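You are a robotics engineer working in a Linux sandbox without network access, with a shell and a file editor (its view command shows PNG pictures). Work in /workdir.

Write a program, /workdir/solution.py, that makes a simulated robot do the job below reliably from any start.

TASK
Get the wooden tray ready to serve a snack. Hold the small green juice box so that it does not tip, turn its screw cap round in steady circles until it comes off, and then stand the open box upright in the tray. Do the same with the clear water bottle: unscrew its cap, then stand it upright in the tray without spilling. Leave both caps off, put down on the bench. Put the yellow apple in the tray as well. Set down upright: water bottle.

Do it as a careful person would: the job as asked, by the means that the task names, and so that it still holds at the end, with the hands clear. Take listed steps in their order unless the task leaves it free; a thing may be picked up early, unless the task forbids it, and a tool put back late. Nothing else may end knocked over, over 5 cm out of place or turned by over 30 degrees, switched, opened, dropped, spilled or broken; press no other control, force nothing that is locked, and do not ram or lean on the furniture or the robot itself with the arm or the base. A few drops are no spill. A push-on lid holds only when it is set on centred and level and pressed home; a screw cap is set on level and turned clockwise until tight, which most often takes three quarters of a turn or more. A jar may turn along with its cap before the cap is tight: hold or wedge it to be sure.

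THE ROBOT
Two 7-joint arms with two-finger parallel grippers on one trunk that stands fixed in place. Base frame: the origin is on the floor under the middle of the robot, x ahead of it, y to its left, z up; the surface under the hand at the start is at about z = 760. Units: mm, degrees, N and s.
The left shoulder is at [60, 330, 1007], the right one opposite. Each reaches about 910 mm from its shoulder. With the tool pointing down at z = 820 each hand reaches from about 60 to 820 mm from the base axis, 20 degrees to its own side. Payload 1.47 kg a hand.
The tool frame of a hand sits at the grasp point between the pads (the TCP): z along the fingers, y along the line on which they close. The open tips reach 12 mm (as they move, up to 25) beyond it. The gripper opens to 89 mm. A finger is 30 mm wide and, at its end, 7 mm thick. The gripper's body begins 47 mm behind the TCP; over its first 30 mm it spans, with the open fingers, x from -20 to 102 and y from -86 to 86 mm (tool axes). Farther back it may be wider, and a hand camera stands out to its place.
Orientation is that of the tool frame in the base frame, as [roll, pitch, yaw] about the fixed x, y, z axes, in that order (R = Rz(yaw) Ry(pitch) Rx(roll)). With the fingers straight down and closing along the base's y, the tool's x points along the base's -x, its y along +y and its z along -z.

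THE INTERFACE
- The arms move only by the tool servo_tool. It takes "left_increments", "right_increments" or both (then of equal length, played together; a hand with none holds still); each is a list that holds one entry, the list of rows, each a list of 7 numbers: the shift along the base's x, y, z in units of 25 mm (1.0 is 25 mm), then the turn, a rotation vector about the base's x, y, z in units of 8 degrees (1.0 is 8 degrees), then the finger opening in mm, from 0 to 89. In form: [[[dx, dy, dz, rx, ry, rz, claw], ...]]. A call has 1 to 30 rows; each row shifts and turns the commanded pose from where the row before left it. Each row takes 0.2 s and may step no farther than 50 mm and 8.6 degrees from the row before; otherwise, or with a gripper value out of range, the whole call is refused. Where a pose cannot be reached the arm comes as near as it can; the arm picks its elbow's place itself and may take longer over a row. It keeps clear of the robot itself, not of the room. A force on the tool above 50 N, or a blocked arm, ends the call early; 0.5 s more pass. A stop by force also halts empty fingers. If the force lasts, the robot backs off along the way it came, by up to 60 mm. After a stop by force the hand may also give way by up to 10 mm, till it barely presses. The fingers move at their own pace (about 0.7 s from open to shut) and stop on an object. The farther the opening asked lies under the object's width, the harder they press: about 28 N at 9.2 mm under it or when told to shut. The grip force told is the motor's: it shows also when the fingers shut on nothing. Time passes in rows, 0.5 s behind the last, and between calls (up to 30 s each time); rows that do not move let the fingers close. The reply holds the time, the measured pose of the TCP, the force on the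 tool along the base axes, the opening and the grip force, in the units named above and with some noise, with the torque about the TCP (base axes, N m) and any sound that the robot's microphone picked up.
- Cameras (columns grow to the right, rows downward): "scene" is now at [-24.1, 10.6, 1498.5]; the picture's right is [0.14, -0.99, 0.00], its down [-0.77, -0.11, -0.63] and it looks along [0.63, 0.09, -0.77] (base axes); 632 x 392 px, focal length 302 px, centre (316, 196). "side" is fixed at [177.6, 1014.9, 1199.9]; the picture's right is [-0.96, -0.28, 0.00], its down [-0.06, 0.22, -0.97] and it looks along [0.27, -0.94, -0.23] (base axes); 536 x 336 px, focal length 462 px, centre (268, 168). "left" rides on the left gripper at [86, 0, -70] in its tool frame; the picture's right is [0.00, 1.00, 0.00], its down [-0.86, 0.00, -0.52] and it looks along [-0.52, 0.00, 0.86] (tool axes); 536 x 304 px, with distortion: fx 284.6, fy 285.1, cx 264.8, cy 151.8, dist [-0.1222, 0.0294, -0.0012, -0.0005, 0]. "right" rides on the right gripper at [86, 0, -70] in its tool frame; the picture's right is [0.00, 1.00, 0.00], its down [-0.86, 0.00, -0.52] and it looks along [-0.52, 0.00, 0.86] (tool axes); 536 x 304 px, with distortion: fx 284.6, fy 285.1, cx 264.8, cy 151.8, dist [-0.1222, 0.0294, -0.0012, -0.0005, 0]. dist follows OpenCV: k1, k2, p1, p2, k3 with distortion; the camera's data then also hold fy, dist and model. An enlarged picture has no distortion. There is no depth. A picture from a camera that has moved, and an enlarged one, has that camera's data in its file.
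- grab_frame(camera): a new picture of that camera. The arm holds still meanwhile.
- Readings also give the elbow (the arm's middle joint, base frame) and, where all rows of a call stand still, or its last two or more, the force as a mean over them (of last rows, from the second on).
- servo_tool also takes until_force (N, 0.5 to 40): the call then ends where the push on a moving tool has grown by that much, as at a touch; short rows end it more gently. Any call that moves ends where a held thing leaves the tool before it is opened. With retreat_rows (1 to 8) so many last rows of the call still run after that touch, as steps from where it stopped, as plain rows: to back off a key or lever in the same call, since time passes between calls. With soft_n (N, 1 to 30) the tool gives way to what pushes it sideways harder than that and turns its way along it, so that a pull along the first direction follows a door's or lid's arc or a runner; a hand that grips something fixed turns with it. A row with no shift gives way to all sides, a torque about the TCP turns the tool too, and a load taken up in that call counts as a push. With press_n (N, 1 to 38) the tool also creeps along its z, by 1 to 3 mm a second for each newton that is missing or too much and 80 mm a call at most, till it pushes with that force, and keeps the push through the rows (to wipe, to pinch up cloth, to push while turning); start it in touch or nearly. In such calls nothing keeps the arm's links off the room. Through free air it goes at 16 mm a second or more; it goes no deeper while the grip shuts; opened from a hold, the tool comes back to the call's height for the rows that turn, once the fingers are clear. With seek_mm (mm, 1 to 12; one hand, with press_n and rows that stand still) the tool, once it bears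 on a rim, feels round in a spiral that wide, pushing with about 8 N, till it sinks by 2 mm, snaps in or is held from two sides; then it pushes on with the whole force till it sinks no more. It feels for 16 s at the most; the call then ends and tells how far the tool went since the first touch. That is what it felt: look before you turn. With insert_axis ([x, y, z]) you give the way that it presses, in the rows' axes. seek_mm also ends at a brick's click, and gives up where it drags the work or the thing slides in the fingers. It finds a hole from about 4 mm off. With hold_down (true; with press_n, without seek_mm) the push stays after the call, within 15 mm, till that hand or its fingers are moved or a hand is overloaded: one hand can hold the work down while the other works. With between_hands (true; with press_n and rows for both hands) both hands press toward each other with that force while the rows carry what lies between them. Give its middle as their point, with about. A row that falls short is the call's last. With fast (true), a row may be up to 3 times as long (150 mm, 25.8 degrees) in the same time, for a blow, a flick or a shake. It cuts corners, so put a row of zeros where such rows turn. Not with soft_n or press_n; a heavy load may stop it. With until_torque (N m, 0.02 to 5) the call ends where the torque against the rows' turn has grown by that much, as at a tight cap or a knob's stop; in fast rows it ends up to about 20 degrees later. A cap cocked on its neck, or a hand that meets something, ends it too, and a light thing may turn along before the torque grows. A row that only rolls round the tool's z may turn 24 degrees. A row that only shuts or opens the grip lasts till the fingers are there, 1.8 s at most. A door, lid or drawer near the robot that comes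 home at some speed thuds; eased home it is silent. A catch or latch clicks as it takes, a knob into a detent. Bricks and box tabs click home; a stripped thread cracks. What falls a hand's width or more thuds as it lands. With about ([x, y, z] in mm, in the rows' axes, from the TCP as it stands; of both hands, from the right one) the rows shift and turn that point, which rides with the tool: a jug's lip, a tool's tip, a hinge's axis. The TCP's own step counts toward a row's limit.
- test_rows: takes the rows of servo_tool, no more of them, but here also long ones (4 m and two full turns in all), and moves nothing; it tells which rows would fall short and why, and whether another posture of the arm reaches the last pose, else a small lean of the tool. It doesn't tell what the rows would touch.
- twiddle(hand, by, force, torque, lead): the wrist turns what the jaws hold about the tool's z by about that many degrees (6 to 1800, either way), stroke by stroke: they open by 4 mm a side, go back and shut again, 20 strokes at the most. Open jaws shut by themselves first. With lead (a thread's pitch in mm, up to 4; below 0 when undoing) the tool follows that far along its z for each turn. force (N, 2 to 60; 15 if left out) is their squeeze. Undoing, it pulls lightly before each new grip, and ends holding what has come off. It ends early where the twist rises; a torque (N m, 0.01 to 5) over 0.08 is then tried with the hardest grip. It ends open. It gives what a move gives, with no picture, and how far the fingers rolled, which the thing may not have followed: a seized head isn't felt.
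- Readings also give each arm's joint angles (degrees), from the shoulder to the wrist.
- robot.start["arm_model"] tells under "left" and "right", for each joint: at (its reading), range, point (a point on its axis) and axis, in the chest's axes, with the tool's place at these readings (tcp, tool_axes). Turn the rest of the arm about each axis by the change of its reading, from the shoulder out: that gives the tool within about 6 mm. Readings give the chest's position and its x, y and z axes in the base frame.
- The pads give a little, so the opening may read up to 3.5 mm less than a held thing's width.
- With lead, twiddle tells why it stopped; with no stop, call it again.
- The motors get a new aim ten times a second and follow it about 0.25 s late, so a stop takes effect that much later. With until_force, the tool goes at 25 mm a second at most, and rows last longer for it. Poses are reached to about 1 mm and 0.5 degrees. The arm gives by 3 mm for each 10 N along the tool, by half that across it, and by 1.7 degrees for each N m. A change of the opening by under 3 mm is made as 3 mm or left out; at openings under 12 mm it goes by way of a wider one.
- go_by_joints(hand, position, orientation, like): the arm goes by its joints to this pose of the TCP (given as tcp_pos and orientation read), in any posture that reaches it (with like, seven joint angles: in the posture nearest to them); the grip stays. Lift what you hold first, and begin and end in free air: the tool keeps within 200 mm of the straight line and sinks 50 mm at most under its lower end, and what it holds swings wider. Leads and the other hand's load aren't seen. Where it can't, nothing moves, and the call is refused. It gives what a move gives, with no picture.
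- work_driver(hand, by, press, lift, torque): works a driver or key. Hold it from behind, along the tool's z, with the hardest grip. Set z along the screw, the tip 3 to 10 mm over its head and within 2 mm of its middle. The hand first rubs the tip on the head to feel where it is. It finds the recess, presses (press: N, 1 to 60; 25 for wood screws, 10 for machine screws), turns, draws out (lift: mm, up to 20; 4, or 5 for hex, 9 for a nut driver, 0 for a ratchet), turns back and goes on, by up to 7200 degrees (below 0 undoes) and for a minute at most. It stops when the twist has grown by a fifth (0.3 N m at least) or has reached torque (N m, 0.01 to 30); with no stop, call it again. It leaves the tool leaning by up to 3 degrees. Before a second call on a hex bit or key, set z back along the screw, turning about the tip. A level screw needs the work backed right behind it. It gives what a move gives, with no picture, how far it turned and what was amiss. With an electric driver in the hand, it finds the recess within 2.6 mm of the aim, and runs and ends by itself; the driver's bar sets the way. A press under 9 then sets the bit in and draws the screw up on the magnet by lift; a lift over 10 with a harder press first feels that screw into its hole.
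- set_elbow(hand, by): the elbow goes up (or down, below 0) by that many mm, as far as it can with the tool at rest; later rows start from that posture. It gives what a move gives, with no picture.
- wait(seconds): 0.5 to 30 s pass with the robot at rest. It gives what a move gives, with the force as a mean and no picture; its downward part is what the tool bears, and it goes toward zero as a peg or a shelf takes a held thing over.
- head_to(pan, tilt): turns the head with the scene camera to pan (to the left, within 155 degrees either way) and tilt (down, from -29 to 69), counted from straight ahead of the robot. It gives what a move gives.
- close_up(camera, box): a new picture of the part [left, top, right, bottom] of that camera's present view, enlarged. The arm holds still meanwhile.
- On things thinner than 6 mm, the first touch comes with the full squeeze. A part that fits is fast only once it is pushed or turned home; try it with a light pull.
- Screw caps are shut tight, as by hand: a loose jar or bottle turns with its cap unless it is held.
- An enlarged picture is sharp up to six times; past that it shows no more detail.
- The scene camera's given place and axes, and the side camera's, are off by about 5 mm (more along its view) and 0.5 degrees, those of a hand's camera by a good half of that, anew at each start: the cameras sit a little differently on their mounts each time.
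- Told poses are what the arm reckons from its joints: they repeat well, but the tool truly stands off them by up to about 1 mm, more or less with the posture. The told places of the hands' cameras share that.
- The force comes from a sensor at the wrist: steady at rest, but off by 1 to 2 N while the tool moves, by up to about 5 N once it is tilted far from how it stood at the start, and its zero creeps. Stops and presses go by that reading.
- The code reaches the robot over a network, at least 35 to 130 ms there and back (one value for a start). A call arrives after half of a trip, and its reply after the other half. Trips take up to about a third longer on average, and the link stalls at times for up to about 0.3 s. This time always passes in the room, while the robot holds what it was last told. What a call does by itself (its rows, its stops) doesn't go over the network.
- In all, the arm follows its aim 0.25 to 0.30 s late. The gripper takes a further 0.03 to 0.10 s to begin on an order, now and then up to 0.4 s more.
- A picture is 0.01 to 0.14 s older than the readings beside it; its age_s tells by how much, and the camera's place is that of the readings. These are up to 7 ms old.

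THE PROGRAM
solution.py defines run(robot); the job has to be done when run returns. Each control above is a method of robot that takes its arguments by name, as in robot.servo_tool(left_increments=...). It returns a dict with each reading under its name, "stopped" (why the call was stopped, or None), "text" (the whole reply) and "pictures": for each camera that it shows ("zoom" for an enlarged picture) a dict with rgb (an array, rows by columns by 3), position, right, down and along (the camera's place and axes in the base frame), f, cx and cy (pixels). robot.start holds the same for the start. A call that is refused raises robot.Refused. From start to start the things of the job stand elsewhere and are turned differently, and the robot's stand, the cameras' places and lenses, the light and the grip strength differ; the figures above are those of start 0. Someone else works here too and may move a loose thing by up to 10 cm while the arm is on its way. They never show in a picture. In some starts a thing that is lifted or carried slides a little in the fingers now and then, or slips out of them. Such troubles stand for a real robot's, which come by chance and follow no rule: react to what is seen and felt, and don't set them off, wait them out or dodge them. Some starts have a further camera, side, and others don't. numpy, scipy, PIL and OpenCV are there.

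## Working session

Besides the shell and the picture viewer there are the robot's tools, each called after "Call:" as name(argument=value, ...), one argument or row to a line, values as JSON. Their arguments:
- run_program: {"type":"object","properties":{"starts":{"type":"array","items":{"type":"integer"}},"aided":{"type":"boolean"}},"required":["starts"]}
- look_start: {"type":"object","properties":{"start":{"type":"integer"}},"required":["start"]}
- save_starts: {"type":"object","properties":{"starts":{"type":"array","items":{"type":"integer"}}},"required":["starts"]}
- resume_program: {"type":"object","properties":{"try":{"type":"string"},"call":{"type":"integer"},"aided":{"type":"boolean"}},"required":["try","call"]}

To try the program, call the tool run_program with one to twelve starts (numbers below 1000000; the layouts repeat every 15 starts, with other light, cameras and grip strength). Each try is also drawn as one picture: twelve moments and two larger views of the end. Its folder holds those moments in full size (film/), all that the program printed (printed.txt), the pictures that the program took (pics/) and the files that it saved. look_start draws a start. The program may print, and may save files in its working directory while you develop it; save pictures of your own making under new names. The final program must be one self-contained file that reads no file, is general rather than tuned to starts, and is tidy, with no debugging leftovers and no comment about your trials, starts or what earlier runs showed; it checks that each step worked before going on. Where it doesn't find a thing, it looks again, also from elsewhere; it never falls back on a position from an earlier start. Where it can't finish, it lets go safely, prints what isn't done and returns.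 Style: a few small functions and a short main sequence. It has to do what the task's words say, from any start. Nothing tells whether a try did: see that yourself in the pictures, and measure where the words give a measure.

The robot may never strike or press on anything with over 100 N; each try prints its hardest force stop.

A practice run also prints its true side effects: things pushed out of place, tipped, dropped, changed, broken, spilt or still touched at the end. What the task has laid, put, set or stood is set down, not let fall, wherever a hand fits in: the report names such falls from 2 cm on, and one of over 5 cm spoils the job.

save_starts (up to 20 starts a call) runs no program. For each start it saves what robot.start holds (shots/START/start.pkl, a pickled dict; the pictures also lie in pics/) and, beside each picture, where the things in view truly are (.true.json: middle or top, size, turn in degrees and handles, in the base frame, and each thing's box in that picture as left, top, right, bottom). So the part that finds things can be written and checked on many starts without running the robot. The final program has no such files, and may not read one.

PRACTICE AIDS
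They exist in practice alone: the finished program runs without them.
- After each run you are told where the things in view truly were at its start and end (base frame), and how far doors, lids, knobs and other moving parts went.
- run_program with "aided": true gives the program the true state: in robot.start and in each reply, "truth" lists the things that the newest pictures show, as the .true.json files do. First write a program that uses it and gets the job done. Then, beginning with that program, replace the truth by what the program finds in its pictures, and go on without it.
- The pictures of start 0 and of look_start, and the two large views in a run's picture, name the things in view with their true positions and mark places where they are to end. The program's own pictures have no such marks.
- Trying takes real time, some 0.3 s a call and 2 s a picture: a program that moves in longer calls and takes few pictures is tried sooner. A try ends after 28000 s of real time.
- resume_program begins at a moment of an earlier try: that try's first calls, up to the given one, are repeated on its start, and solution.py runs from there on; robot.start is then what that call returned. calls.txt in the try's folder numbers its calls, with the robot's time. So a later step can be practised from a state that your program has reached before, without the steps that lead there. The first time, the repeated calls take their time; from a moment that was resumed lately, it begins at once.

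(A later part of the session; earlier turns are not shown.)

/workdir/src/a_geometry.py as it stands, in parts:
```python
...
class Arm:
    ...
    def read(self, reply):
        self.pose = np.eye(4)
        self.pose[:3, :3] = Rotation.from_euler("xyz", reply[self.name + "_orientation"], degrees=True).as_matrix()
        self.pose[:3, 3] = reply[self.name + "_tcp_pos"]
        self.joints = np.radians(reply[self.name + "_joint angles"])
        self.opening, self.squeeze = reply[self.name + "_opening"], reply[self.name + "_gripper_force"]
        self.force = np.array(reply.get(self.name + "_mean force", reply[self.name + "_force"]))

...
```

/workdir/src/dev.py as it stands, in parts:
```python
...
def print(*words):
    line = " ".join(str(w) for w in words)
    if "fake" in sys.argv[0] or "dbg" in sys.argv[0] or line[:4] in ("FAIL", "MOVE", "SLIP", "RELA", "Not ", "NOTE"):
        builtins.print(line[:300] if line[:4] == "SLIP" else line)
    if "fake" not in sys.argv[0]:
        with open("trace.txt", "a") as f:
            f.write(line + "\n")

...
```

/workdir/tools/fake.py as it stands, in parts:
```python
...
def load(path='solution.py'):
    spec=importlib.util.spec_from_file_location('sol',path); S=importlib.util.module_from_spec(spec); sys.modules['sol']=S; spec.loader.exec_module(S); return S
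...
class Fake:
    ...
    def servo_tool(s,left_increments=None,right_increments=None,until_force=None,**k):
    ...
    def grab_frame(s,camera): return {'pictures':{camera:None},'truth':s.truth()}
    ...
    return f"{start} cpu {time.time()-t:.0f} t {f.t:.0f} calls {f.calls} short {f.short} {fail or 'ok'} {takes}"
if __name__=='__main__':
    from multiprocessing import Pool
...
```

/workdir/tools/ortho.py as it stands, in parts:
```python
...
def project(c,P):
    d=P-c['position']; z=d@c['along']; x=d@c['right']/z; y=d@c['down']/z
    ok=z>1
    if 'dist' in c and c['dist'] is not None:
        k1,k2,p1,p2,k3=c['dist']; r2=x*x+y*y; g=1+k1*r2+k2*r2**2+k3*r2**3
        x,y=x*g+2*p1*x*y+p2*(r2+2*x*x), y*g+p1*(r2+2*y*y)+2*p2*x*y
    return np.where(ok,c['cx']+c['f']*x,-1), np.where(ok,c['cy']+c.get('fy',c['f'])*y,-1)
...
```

```bash
cd /workdir && grep -n "34.4 s\|204.4 s\|296.6 s\|169.0 s" runs/008_start27/calls.txt; cat > solution.py <<'E'
def run(robot):
    w = robot.start["right_opening"]
    for ask in (w - 4, w - 7, w - 10, w - 13, w - 16, w - 20, w - 26, 0):
        r = robot.servo_tool(right_increments=[[[0, 0, 0, 0, 0, 0, ask]] * 4])
        print(round(ask), r["right_opening"], r["right_gripper_force"], r["stopped"], [k for k in r if "sound" in k or "hear" in k])
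    r = robot.servo_tool(right_increments=[[[0, 0, 0, 0, 0, 0, 89]] * 4])
    robot.grab_frame(camera="right")
E
```

```text
27:27 34.4 s servo_tool
91:91 169.0 s servo_tool
117:117 204.4 s servo_tool
157:157 296.6 s servo_tool
```

Call:
resume_program(
  try="008_start27",
  call=27,
)

```text
start 27: the program ran to its end; ended at 47 s after 10 calls; force stops 0; side effects: none; picture: runs/009_start27/film.png
truly, at the start (base frame, mm): juice box middle [307.0, 88.0, 819.0], turned 91.0 degrees; tray top [807.0, 160.0, 772.0], turned -94.0 degrees; water bottle middle [446.0, 218.0, 866.0], turned 177.0 degrees; apple middle [438.0, -241.0, 793.0], turned -169.0 degrees; lid middle [446.0, 218.0, 970.0], turned 177.0 degrees; lid middle [307.0, 88.0, 876.0], turned 91.0 degrees
truly, at the end (base frame, mm): juice box middle [308.0, 88.0, 819.0], turned 91.0 degrees; tray top [807.0, 160.0, 772.0], turned -94.0 degrees; water bottle middle [446.0, 218.0, 866.0], turned 177.0 degrees; apple middle [438.0, -241.0, 793.0], turned -169.0 degrees; lid middle [308.0, 88.0, 876.0], turned 91.0 degrees; lid middle [446.0, 218.0, 970.0], turned 177.0 degrees
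32 36.0 15.7 None []
29 35.3 25.4 None []
26 35.3 25.7 None []
23 35.3 26.0 None []
20 35.3 25.8 None []
16 35.3 25.5 None []
10 35.3 25.7 None []
0 35.3 25.6 None []
```

Call:
resume_program(
  try="008_start27",
  call=157,
)

```text
start 27: the program ran to its end; ended at 311 s after 10 calls; force stops 0; side effects: none; picture: runs/010_start27/film.png
truly, at the start (base frame, mm): juice box middle [307.0, 88.0, 819.0], turned 91.0 degrees; tray top [807.0, 160.0, 772.0], turned -94.0 degrees; water bottle middle [446.0, 218.0, 866.0], turned 177.0 degrees; apple middle [438.0, -241.0, 793.0], turned -169.0 degrees; lid middle [446.0, 218.0, 970.0], turned 177.0 degrees; lid middle [307.0, 88.0, 876.0], turned 91.0 degrees
truly, at the end (base frame, mm): juice box middle [837.0, 24.0, 831.0], turned 11.0 degrees; tray top [807.0, 160.0, 772.0], turned -94.0 degrees; water bottle middle [726.0, 32.0, 878.0], turned 121.0 degrees; apple middle [438.0, -241.0, 793.0], turned -169.0 degrees; wooden tray middle [807.0, 160.0, 794.0], turned -94.0 degrees; lid middle [455.0, 40.0, 765.0], turned 45.0 degrees; box blank right wall middle [954.0, 318.0, 763.0], turned to 0.0 degrees (shut 0.0, open 90.0); box blank right skirt middle [886.0, 371.0, 775.0], turned to 148.3 degrees (shut 0.0, open 90.0); box blank right lid flap middle [989.0, 363.0, 779.0], turned to 160.2 degrees (shut 0.0, open 90.0)
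truly, parts that move: box blank right wall turns from 0 (shut) to 90 (open) degrees: 0.1 at the start, 0 to 0.1 on the way, 0 at the end; box blank right skirt turns from 0 (shut) to 90 (open) degrees: 148.5 at the start, 148.3 to 148.5 on the way, 148.3 at the end; box blank right lid flap turns from 0 (shut) to 90 (open) degrees: 160.2 at the start, 160.2 to 160.2 on the way, 160.2 at the end; box blank right front flap turns from 0 (shut) to 90 (open) degrees: -0.2 at the start, -0.2 to -0.2 on the way, -0.2 at the end; box blank lid turns from -179 (shut) to 0 (open) degrees: -179.1 at the start, -179.1 to -179.1 on the way, -179.1 at the end; sixth folded box blank right back flap turns from 0 (shut) to 90 (open) degrees: -0.3 at the start, -0.3 to -0.3 on the way, -0.3 at the end; fourth folded box blank left back flap turns from 0 (shut) to 90 (open) degrees: 0.5 at the start, 0.5 to 0.5 on the way, 0.5 at the end; seventh folded box blank right back flap turns from 0 (shut) to 90 (open) degrees: -0.1 at the start, -0.1 to -0.1 on the way, -0.1 at the end
55 57.2 10.0 None []
52 56.0 15.9 None []
49 54.0 22.0 None []
46 52.4 24.3 None []
43 52.4 23.8 None []
39 52.4 23.5 None []
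33 52.4 23.7 None []
0 52.4 23.9 None []
```

```bash
cd /workdir && cp view/solution_aided_v2.py solution.py && cat > tools/data.py <<'E'
import pickle,glob,re,numpy as np,cv2,os
def index():
    cache='view/index.pkl'; idx=pickle.load(open(cache,'rb')) if os.path.exists(cache) else {}
    for f in sorted(glob.glob('runs/*/look_*.pkl')):
        if f not in idx:
            d=pickle.load(open(f,'rb')); idx[f]=(d['camera'],d['tag'])
    pickle.dump(idx,open(cache,'wb')); return idx
def pick(pattern,cams=('left','right')):
    return [f for f,(c,t) in index().items() if re.fullmatch(pattern,t) and c in cams]
def get(f): return pickle.load(open(f,'rb'))
def sheet(ims,out,cols,labels=None,scale=1):
    h=max(i.shape[0] for i in ims); w=max(i.shape[1] for i in ims); W=np.zeros((h*((len(ims)-1)//cols+1),w*cols,3),np.uint8)
    for k,i in enumerate(ims):
        i=np.ascontiguousarray(i)
        if labels: cv2.putText(i,labels[k],(3,13),0,0.45,(255,0,255),1)
        W[k//cols*h:k//cols*h+i.shape[0],k%cols*w:k%cols*w+i.shape[1]]=i
    cv2.imwrite(out,cv2.resize(W,None,fx=scale,fy=scale,interpolation=cv2.INTER_AREA)[:,:,::-1])
def lab(f): return re.sub(r'runs/0*(\d+)_start(\d+)/look_(\d+).pkl',r'\1/\2/\3',f)
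if __name__=='__main__':
    import sys
    fs=pick(sys.argv[1]); n=int(sys.argv[2]); fs=[fs[i] for i in np.linspace(0,len(fs)-1,min(n,len(fs))).astype(int)]
    sheet([get(f)['picture']['rgb'].copy() for f in fs],'view/s.png',3,[lab(f)+' '+get(f)['tag'] for f in fs])
E
python3 -c "
import sys; sys.path.insert(0,'tools'); import data,collections
print(collections.Counter(t for c,t in data.index().values()))"; python3 tools/data.py 'tray:(above|final)' 12
```

```text
Counter({'tray:check': 118, 'juice box:above': 61, 'juice box:overplace': 59, 'tray:parked': 57, 'juice box:entry': 46, 'juice box:over': 46, 'juice box:near': 46, 'juice box:close': 46, 'juice box:grip': 46, 'juice box:gripped': 46, 'juice cap:around': 34, 'juice cap:off': 34, 'juice box:lifted': 34, 'water bottle:overplace': 29, 'juice box:down': 28, 'juice box:released': 28, 'juice box:risen': 28, 'water bottle:above': 28, 'bottle cap:around': 28, 'bottle cap:off': 28, 'water bottle:entry': 27, 'water bottle:over': 27, 'water bottle:near': 27, 'water bottle:close': 27, 'water bottle:grip': 27, 'water bottle:gripped': 27, 'apple:overplace': 27, 'tray:above': 19, 'juice cap:held': 18, 'juice cap:overb': 17, 'juice cap:overa': 17, 'water bottle:lifted': 16, 'juice cap:capover': 15, 'juice cap:capdown': 15, 'bottle cap:held': 15, 'apple:lifted': 15, 'bottle cap:overb': 14, 'bottle cap:overa': 14, 'bottle cap:capover': 14, 'bottle cap:capdown': 14, 'water bottle:released': 13, 'water bottle:risen': 13, 'apple:above': 13, 'apple:entry': 13, 'apple:over': 13, 'apple:near': 13, 'apple:close': 13, 'apple:grip': 13, 'apple:gripped': 13, 'apple:down': 13, 'apple:released': 13, 'apple:risen': 13, 'water bottle:down': 12, 'tray:final': 12})
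```

View /workdir/view/s.png

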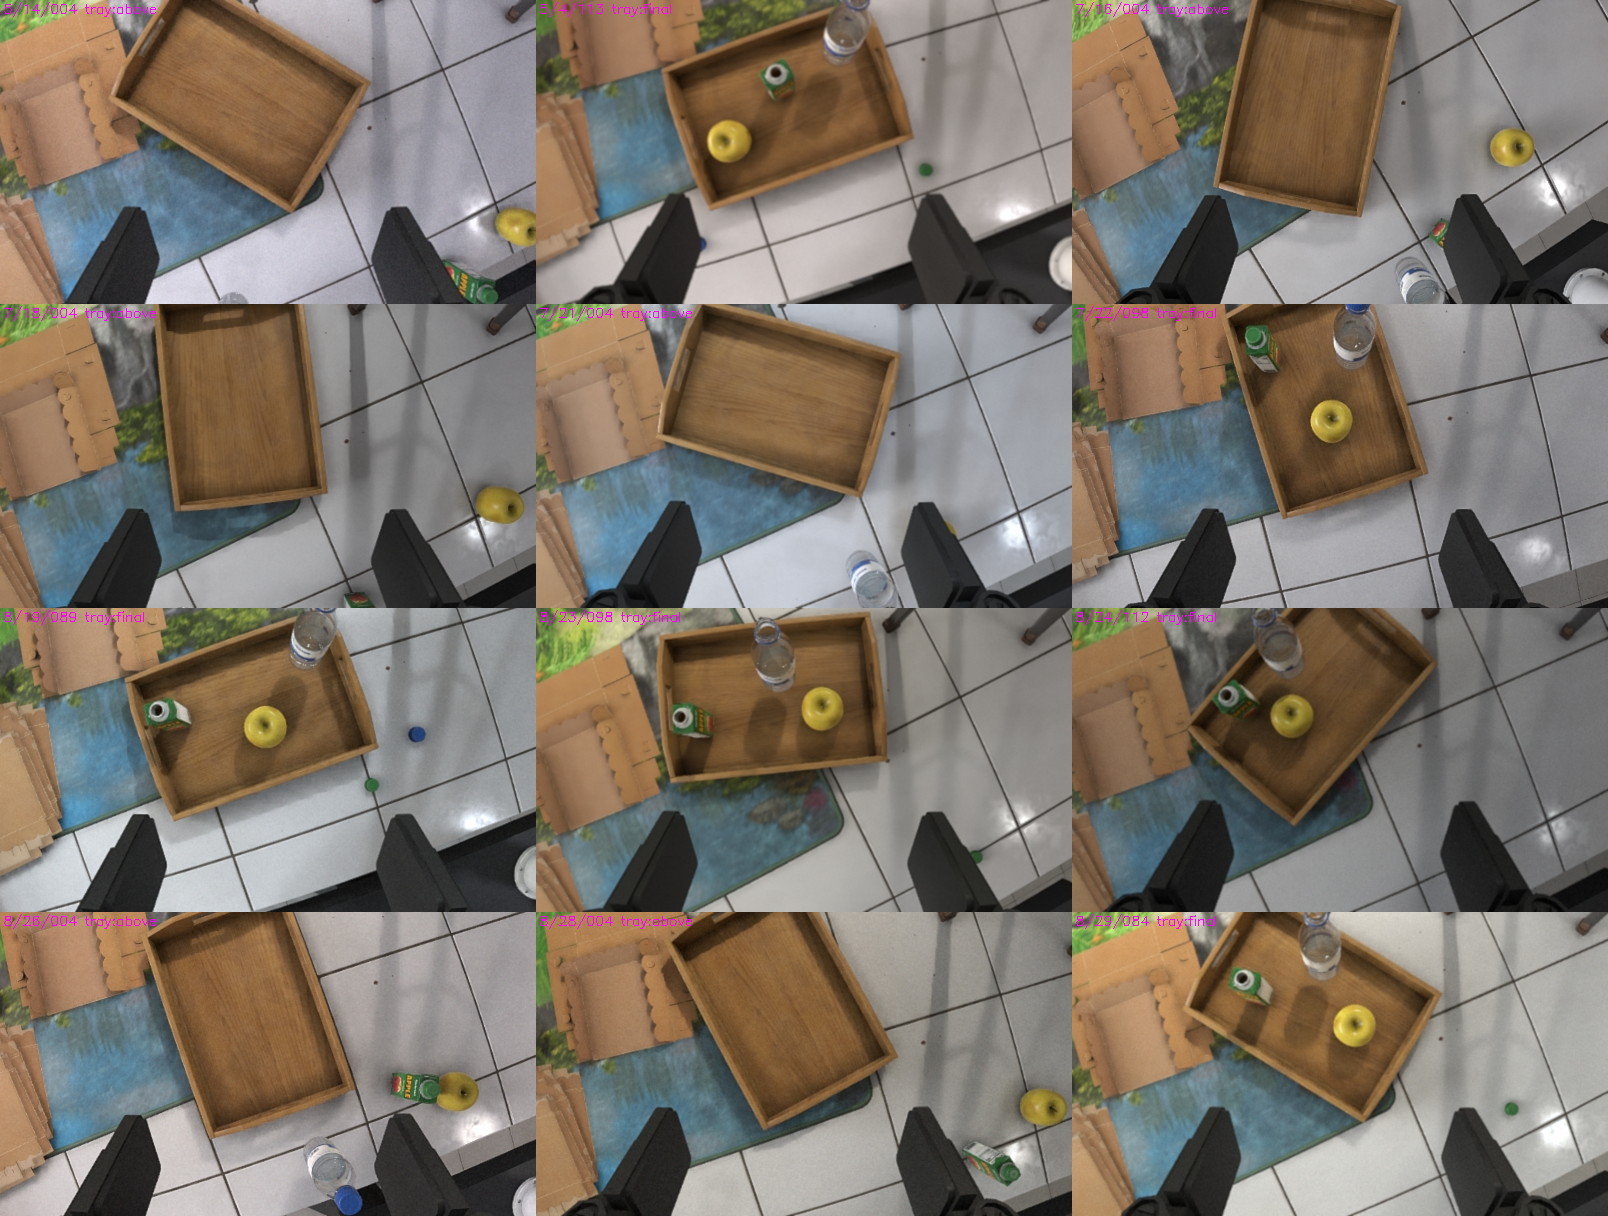

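```bash
cd /workdir && python3 - <<'E'
import sys; sys.path.insert(0,'tools'); from data import *
idx=index()
fs=[f for f,(c,t) in idx.items() if '008_start23' in f and re.match('juice box:(above|entry|over$|near|gripped|lifted)',t)][:18]
sheet([get(f)['picture']['rgb'].copy() for f in fs],'view/s.png',4,[lab(f)+' '+get(f)['tag'] for f in fs],0.85)
E
```

```text
(no output)
```

View /workdir/view/s.png

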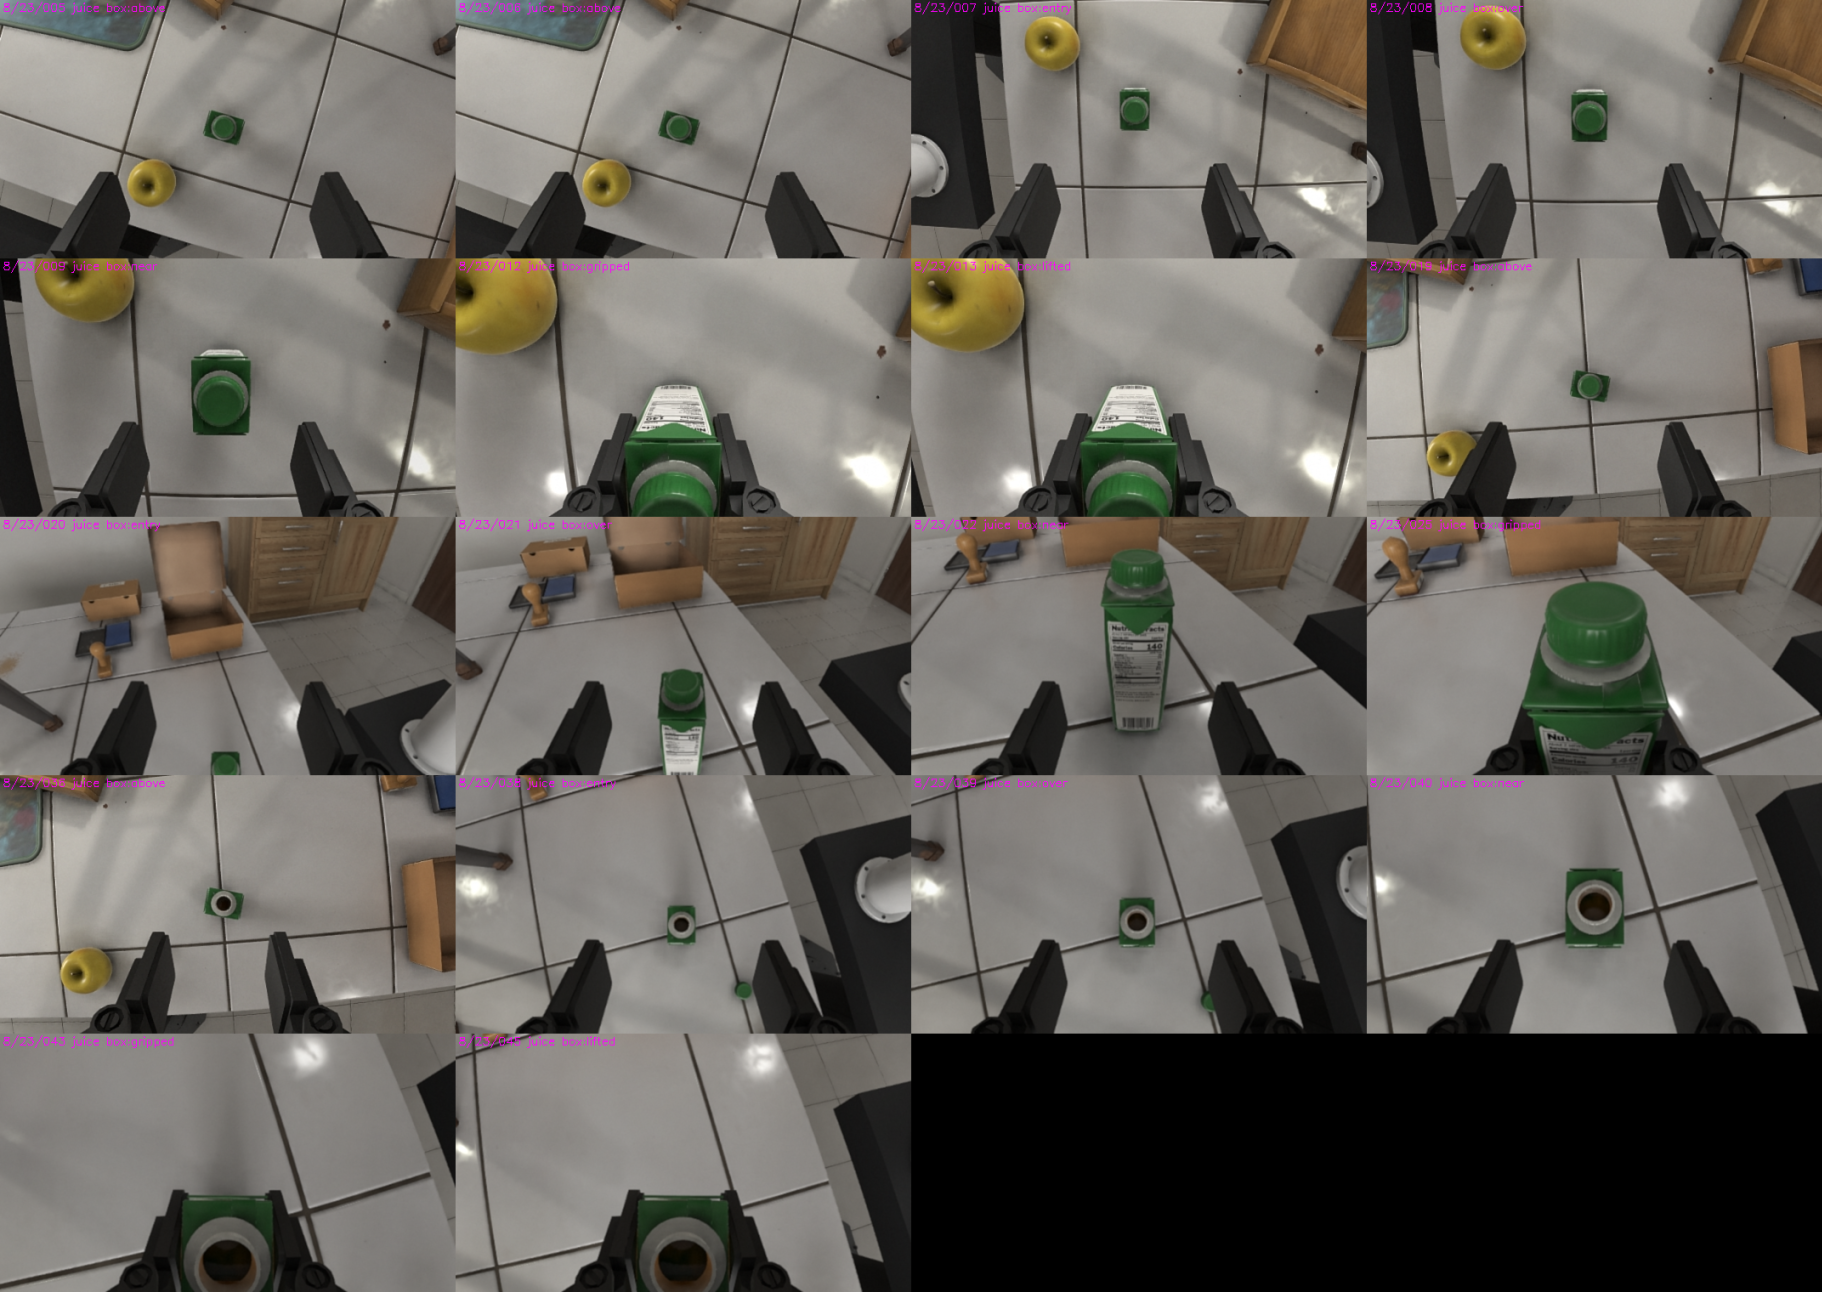

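```bash
cd /workdir && python3 - <<'E'
import sys; sys.path.insert(0,'tools'); from data import *
idx=index()
fs=[f for f,(c,t) in idx.items() if '008_start24' in f and re.match('water bottle:(above|over$|near|gripped|lifted|down|released|risen)|bottle cap:(held|overb|off|capover|capdown)',t)][:24]
sheet([get(f)['picture']['rgb'].copy() for f in fs],'view/s.png',4,[lab(f)+' '+get(f)['tag'] for f in fs],0.8)
E
```

```text
(no output)
```

View /workdir/view/s.png

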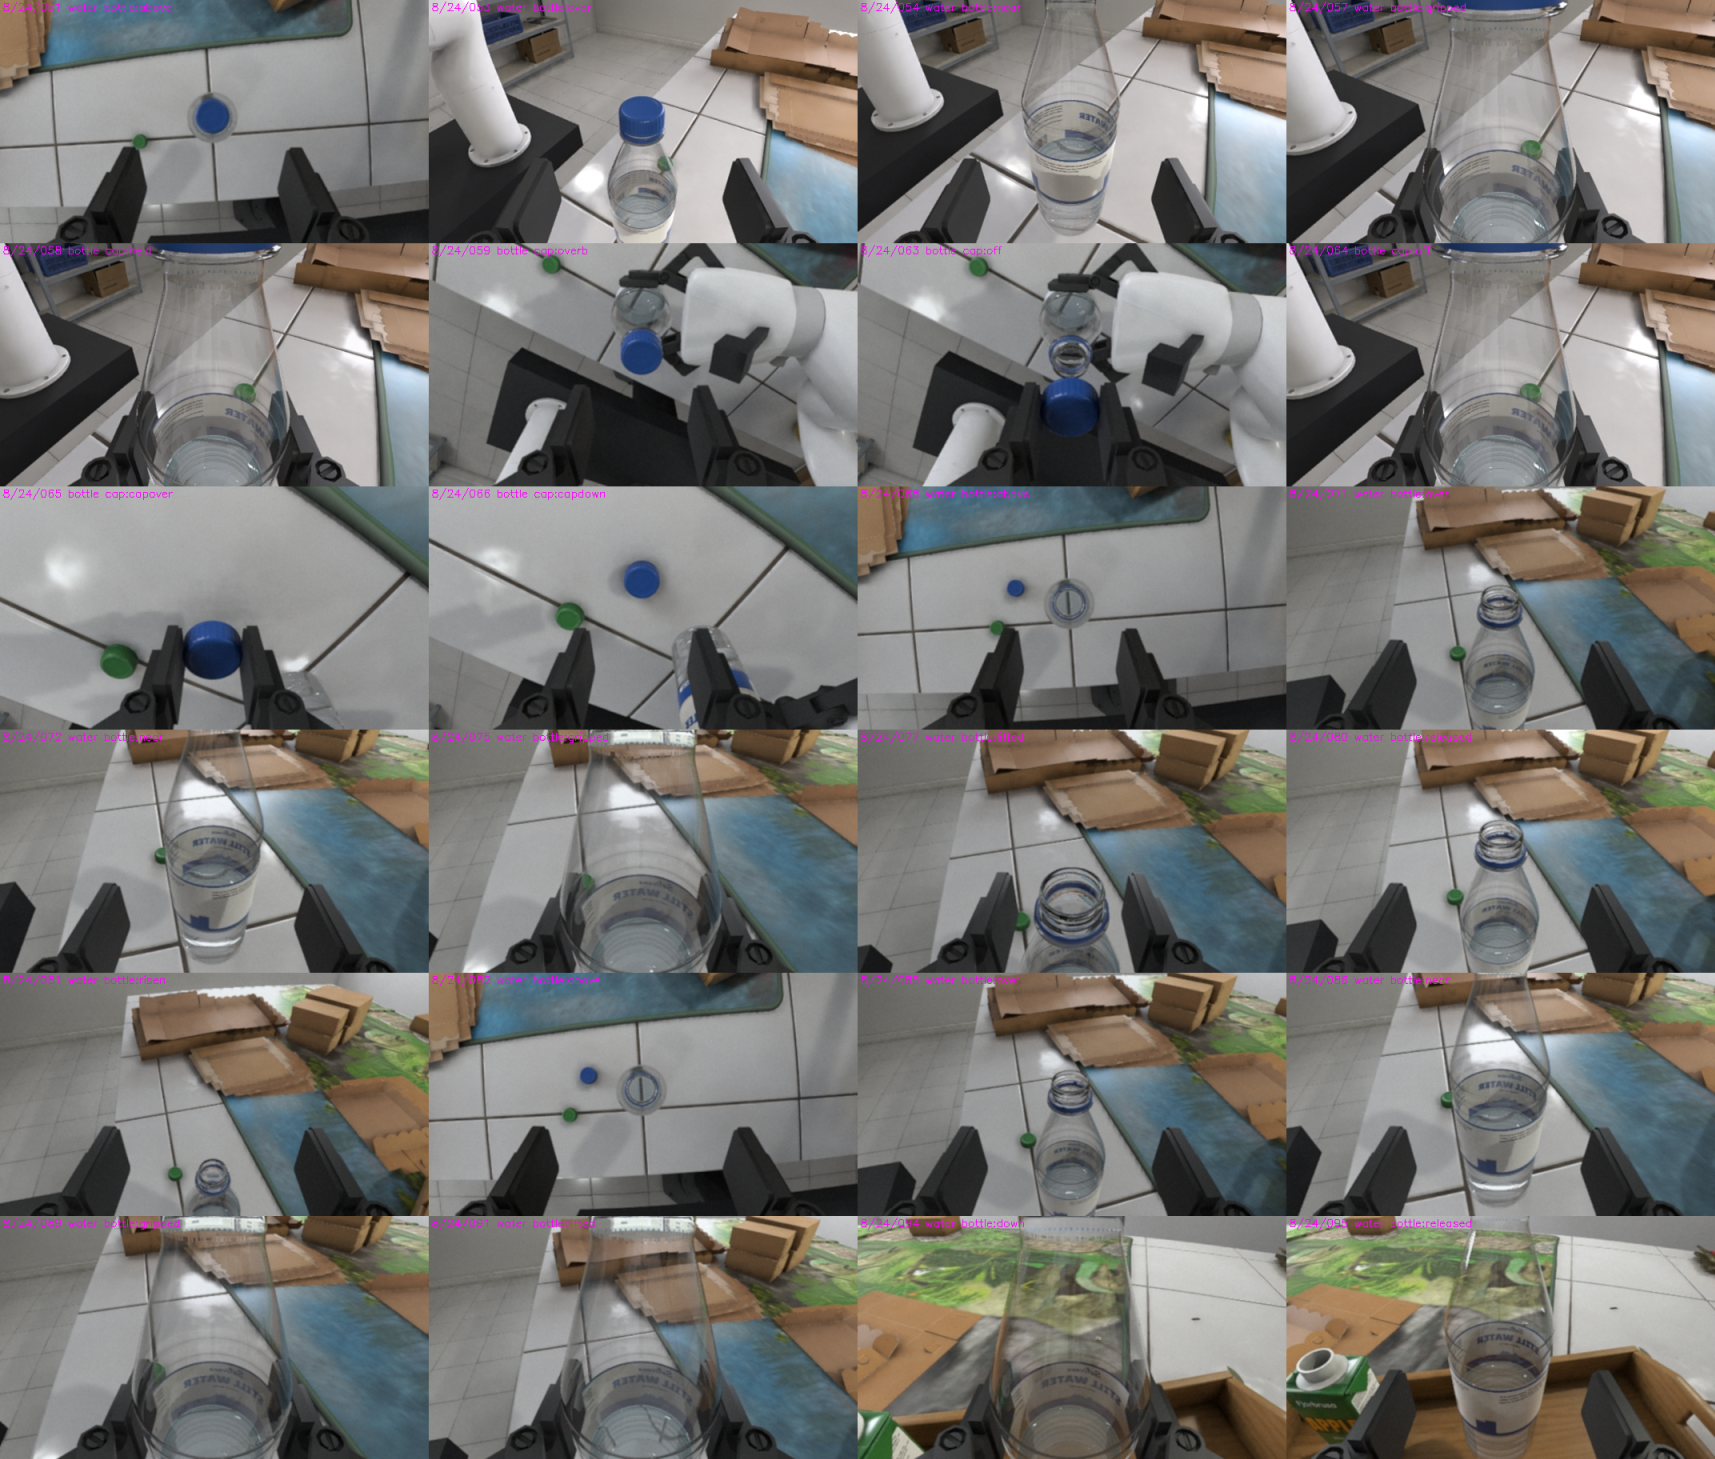

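```bash
cd /workdir && cat > tools/colstat.py <<'E'
import sys; sys.path.insert(0,'tools'); from data import *; from ortho import project
import matplotlib; matplotlib.use('Agg'); import matplotlib.pyplot as plt
rng=np.random.default_rng(0)
def samp(p,P):
    u,v=project(p,P); ok=(u>2)&(u<533)&(v>2)&(v<185); return p['rgb'][v[ok].round().astype(int),u[ok].round().astype(int)].astype(float)
def disc(c,r,z,n=60):
    a=rng.uniform(0,6.28,n); q=r*np.sqrt(rng.uniform(0,1,n)); return np.c_[c[0]+q*np.cos(a),c[1]+q*np.sin(a),np.full(n,z)]
def wb(rgb):
    x=rgb.reshape(-1,3).astype(float); g=x[(x.min(1)>0.8*x.max(1))&(x.max(1)>70)&(x.max(1)<245)]
    m=np.median(g/g[:,1:2],axis=0) if len(g)>2000 else np.ones(3); return m
C={k:[] for k in('box','bcap','apple','tray','other')}; W=[]
for f in pick('tray:above|(juice box|water bottle|apple):above|tray:parked'):
    d=get(f); p=d['picture']; T=d['truth']; m=wb(p['rgb']); W.append(m); tag=d['tag']
    if tag=='juice box:above' and np.linalg.norm(T['juice cap'][0][:2]-T['juice box'][0][:2])<3: C['box'].append(samp(p,disc(T['juice cap'][0],9,881))/m)
    if tag=='water bottle:above' and T['bottle cap'][0][2]>900: C['bcap'].append(samp(p,disc(T['bottle cap'][0],12,976))/m)
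    if tag=='apple:above': C['apple'].append(samp(p,disc(T['apple'][0],32,795))/m)
    if tag=='tray:above': C['tray'].append(samp(p,disc(T['tray'][0],135,790,300))/m)
    if tag.startswith('tray'):
        P=np.c_[rng.uniform(200,1300,1500),rng.uniform(-700,800,1500),np.full(1500,770)]
        ok=np.linalg.norm(P[:,:2]-T['tray'][0][:2],axis=1)>290
        for n in('juice box','apple','water bottle'):
            if n in T: ok&=np.linalg.norm(P[:,:2]-T[n][0][:2],axis=1)>200
        C['other'].append(samp(p,P[ok])/m)
print(np.percentile(W,[0,5,50,95,100],axis=0))
fig,ax=plt.subplots(1,2,figsize=(15,7))
for k,c in(('other',None),('box','g'),('bcap','b'),('apple','y'),('tray','r')):
    x=np.concatenate(C[k])+4; x=x[x.max(1)>25]
    a,b=np.log(x[:,0]/x[:,1]),np.log(x[:,2]/x[:,1])
    ax[0].scatter(a,b,s=2,c=c or np.clip(x/255,0,1)); ax[1].scatter(b,np.log(x[:,1]),s=2,c=c or np.clip(x/255,0,1))
ax[0].grid(); ax[1].grid(); ax[0].set_xlabel('log R/G'); ax[0].set_ylabel('log B/G'); plt.tight_layout(); plt.savefig('view/s.png',dpi=90)
E
python3 tools/colstat.py
```

```text
Traceback (most recent call last):
  File "/workdir/tools/colstat.py", line 2, in <module>
    import matplotlib; matplotlib.use('Agg'); import matplotlib.pyplot as plt
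    ^^^^^^^^^^^^^^^^^
ModuleNotFoundError: No module named 'matplotlib'
```

View /workdir/view/s.png

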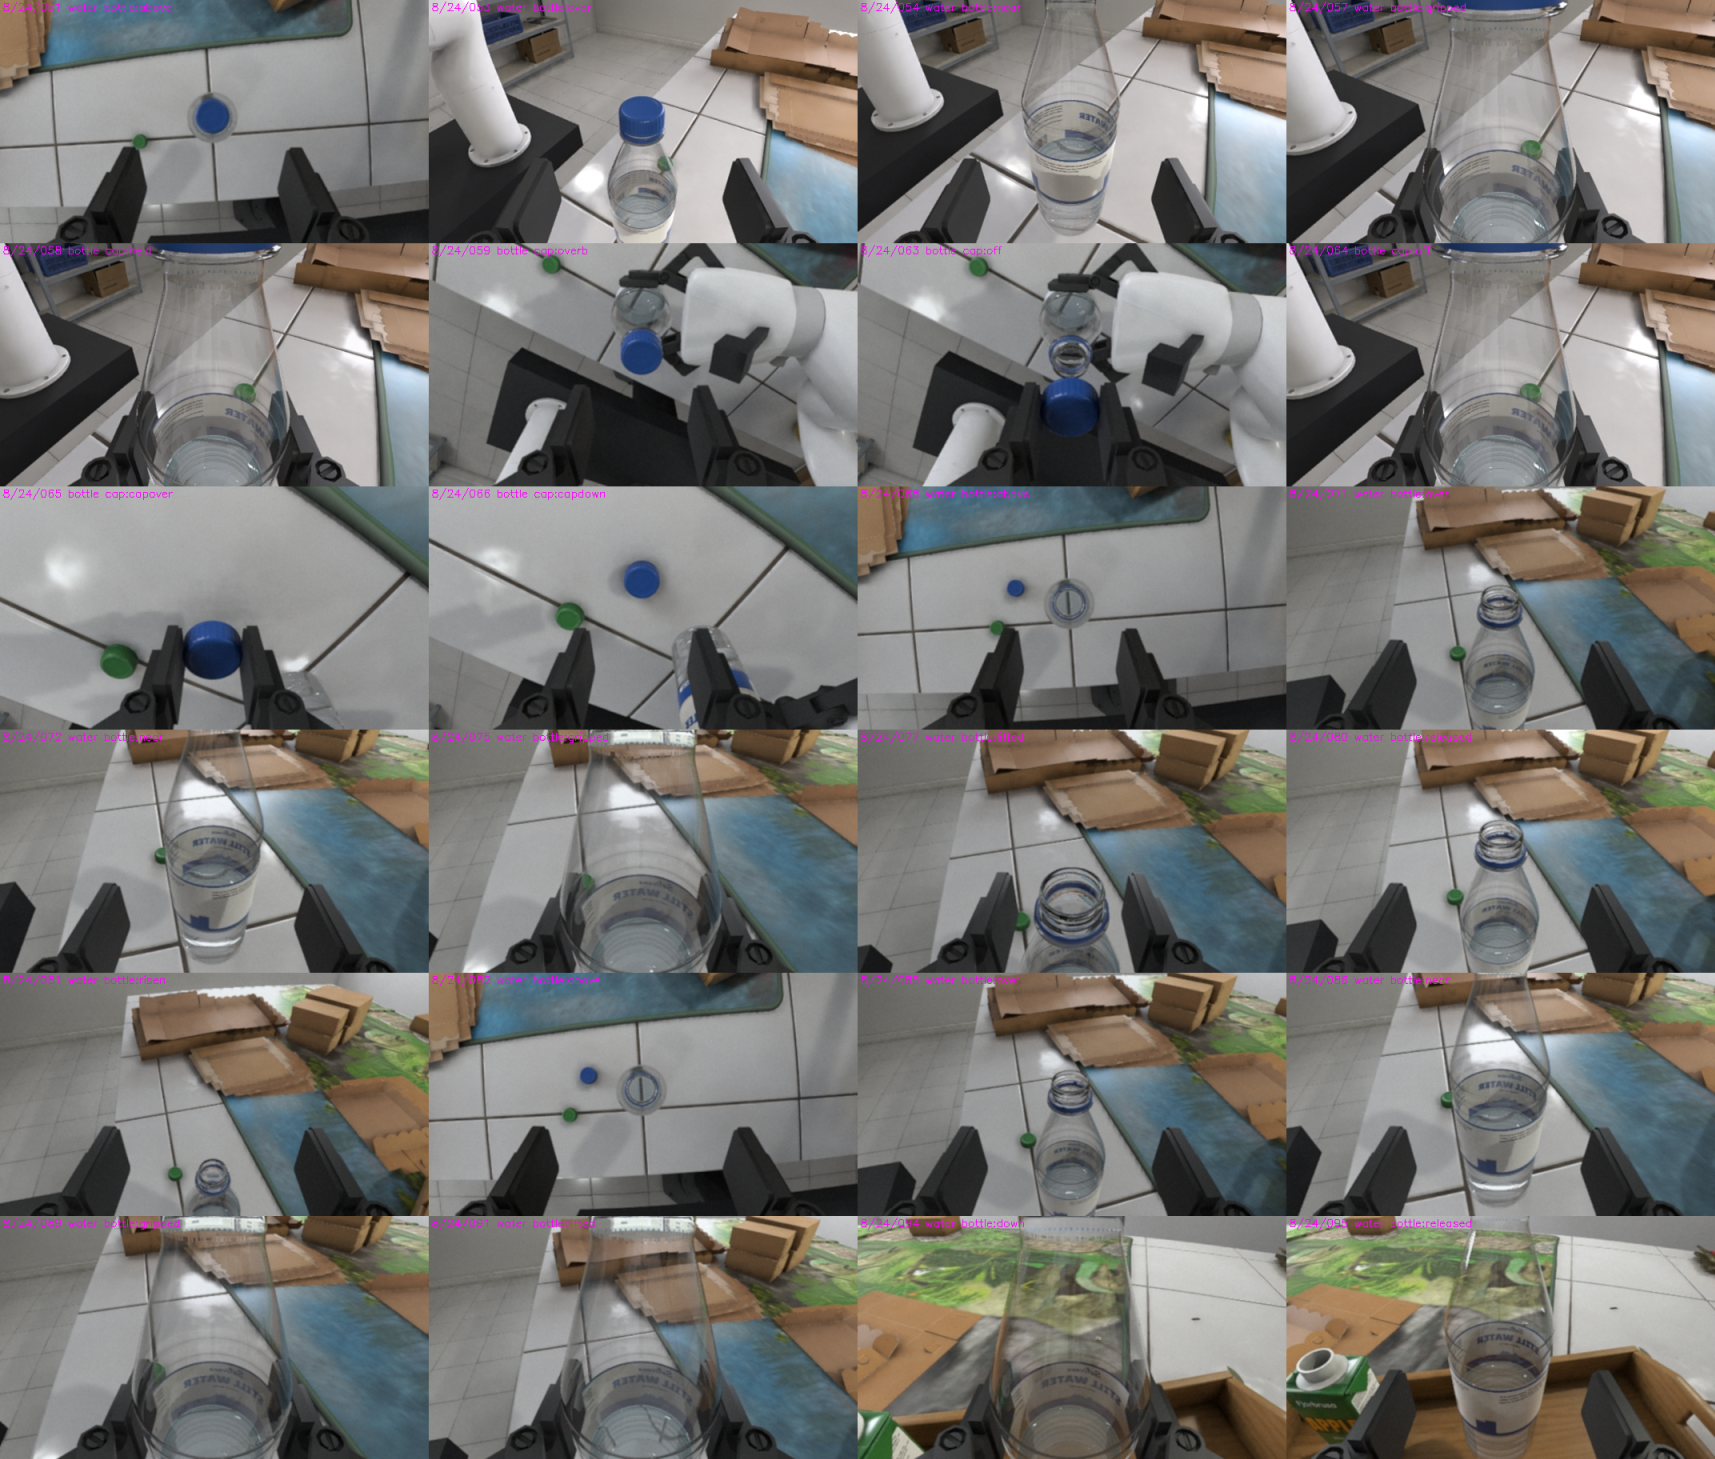

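```bash
cd /workdir && python3 - <<'E'
s=open('tools/colstat.py').read()
s=s.replace("import matplotlib; matplotlib.use('Agg'); import matplotlib.pyplot as plt\n","")
s=s[:s.index("fig,ax=")]+'''im=np.full((700,1300,3),255,np.uint8)
X=lambda a:((a+1.6)*260).astype(int); Y=lambda b:(330-b*220).astype(int); X2=lambda g:(720+(g-3)*210).astype(int)
for t in np.arange(-1.6,1.7,0.2):
    y=int(Y(np.array(t))); x=int(X(np.array(t))); cv2.line(im,(0,y),(1300,y),(225,225,225)); cv2.putText(im,'%.1f'%t,(0,y),0,.4,(0,0,0))
    if x<680: cv2.line(im,(x,0),(x,700),(225,225,225)); cv2.putText(im,'%.1f'%t,(x,12),0,.4,(0,0,0))
for g in (30,50,80,120,180,250): x=int(X2(np.log(np.array(g)))); cv2.line(im,(x,0),(x,700),(225,225,225)); cv2.putText(im,str(g),(x,12),0,.4,(0,0,0))
for k,c in(('other',None),('box',(0,255,0)),('bcap',(0,0,255)),('apple',(255,0,255)),('tray',(255,0,0))):
    x=np.concatenate(C[k])+4; x=x[x.max(1)>25]
    a,b=np.log(x[:,0]/x[:,1]),np.log(x[:,2]/x[:,1])
    for xs in (X(a),X2(np.log(x[:,1]))):
        ys=Y(b); ok=(xs>=0)&(xs<1299)&(ys>=0)&(ys<699)
        for dx in (0,1): im[ys[ok],xs[ok]+dx]=np.clip(x[ok],0,255) if c is None else c
cv2.imwrite('view/s.png',im[:,:,::-1])
'''
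open('tools/colstat.py','w').write(s)
E
python3 tools/colstat.py
```

```text
[[0.95628415 1.         0.9296875 ]
 [0.98025259 1.         0.94156216]
 [1.01840491 1.         1.        ]
 [1.08110305 1.         1.04      ]
 [1.16463415 1.         1.0625    ]]
```

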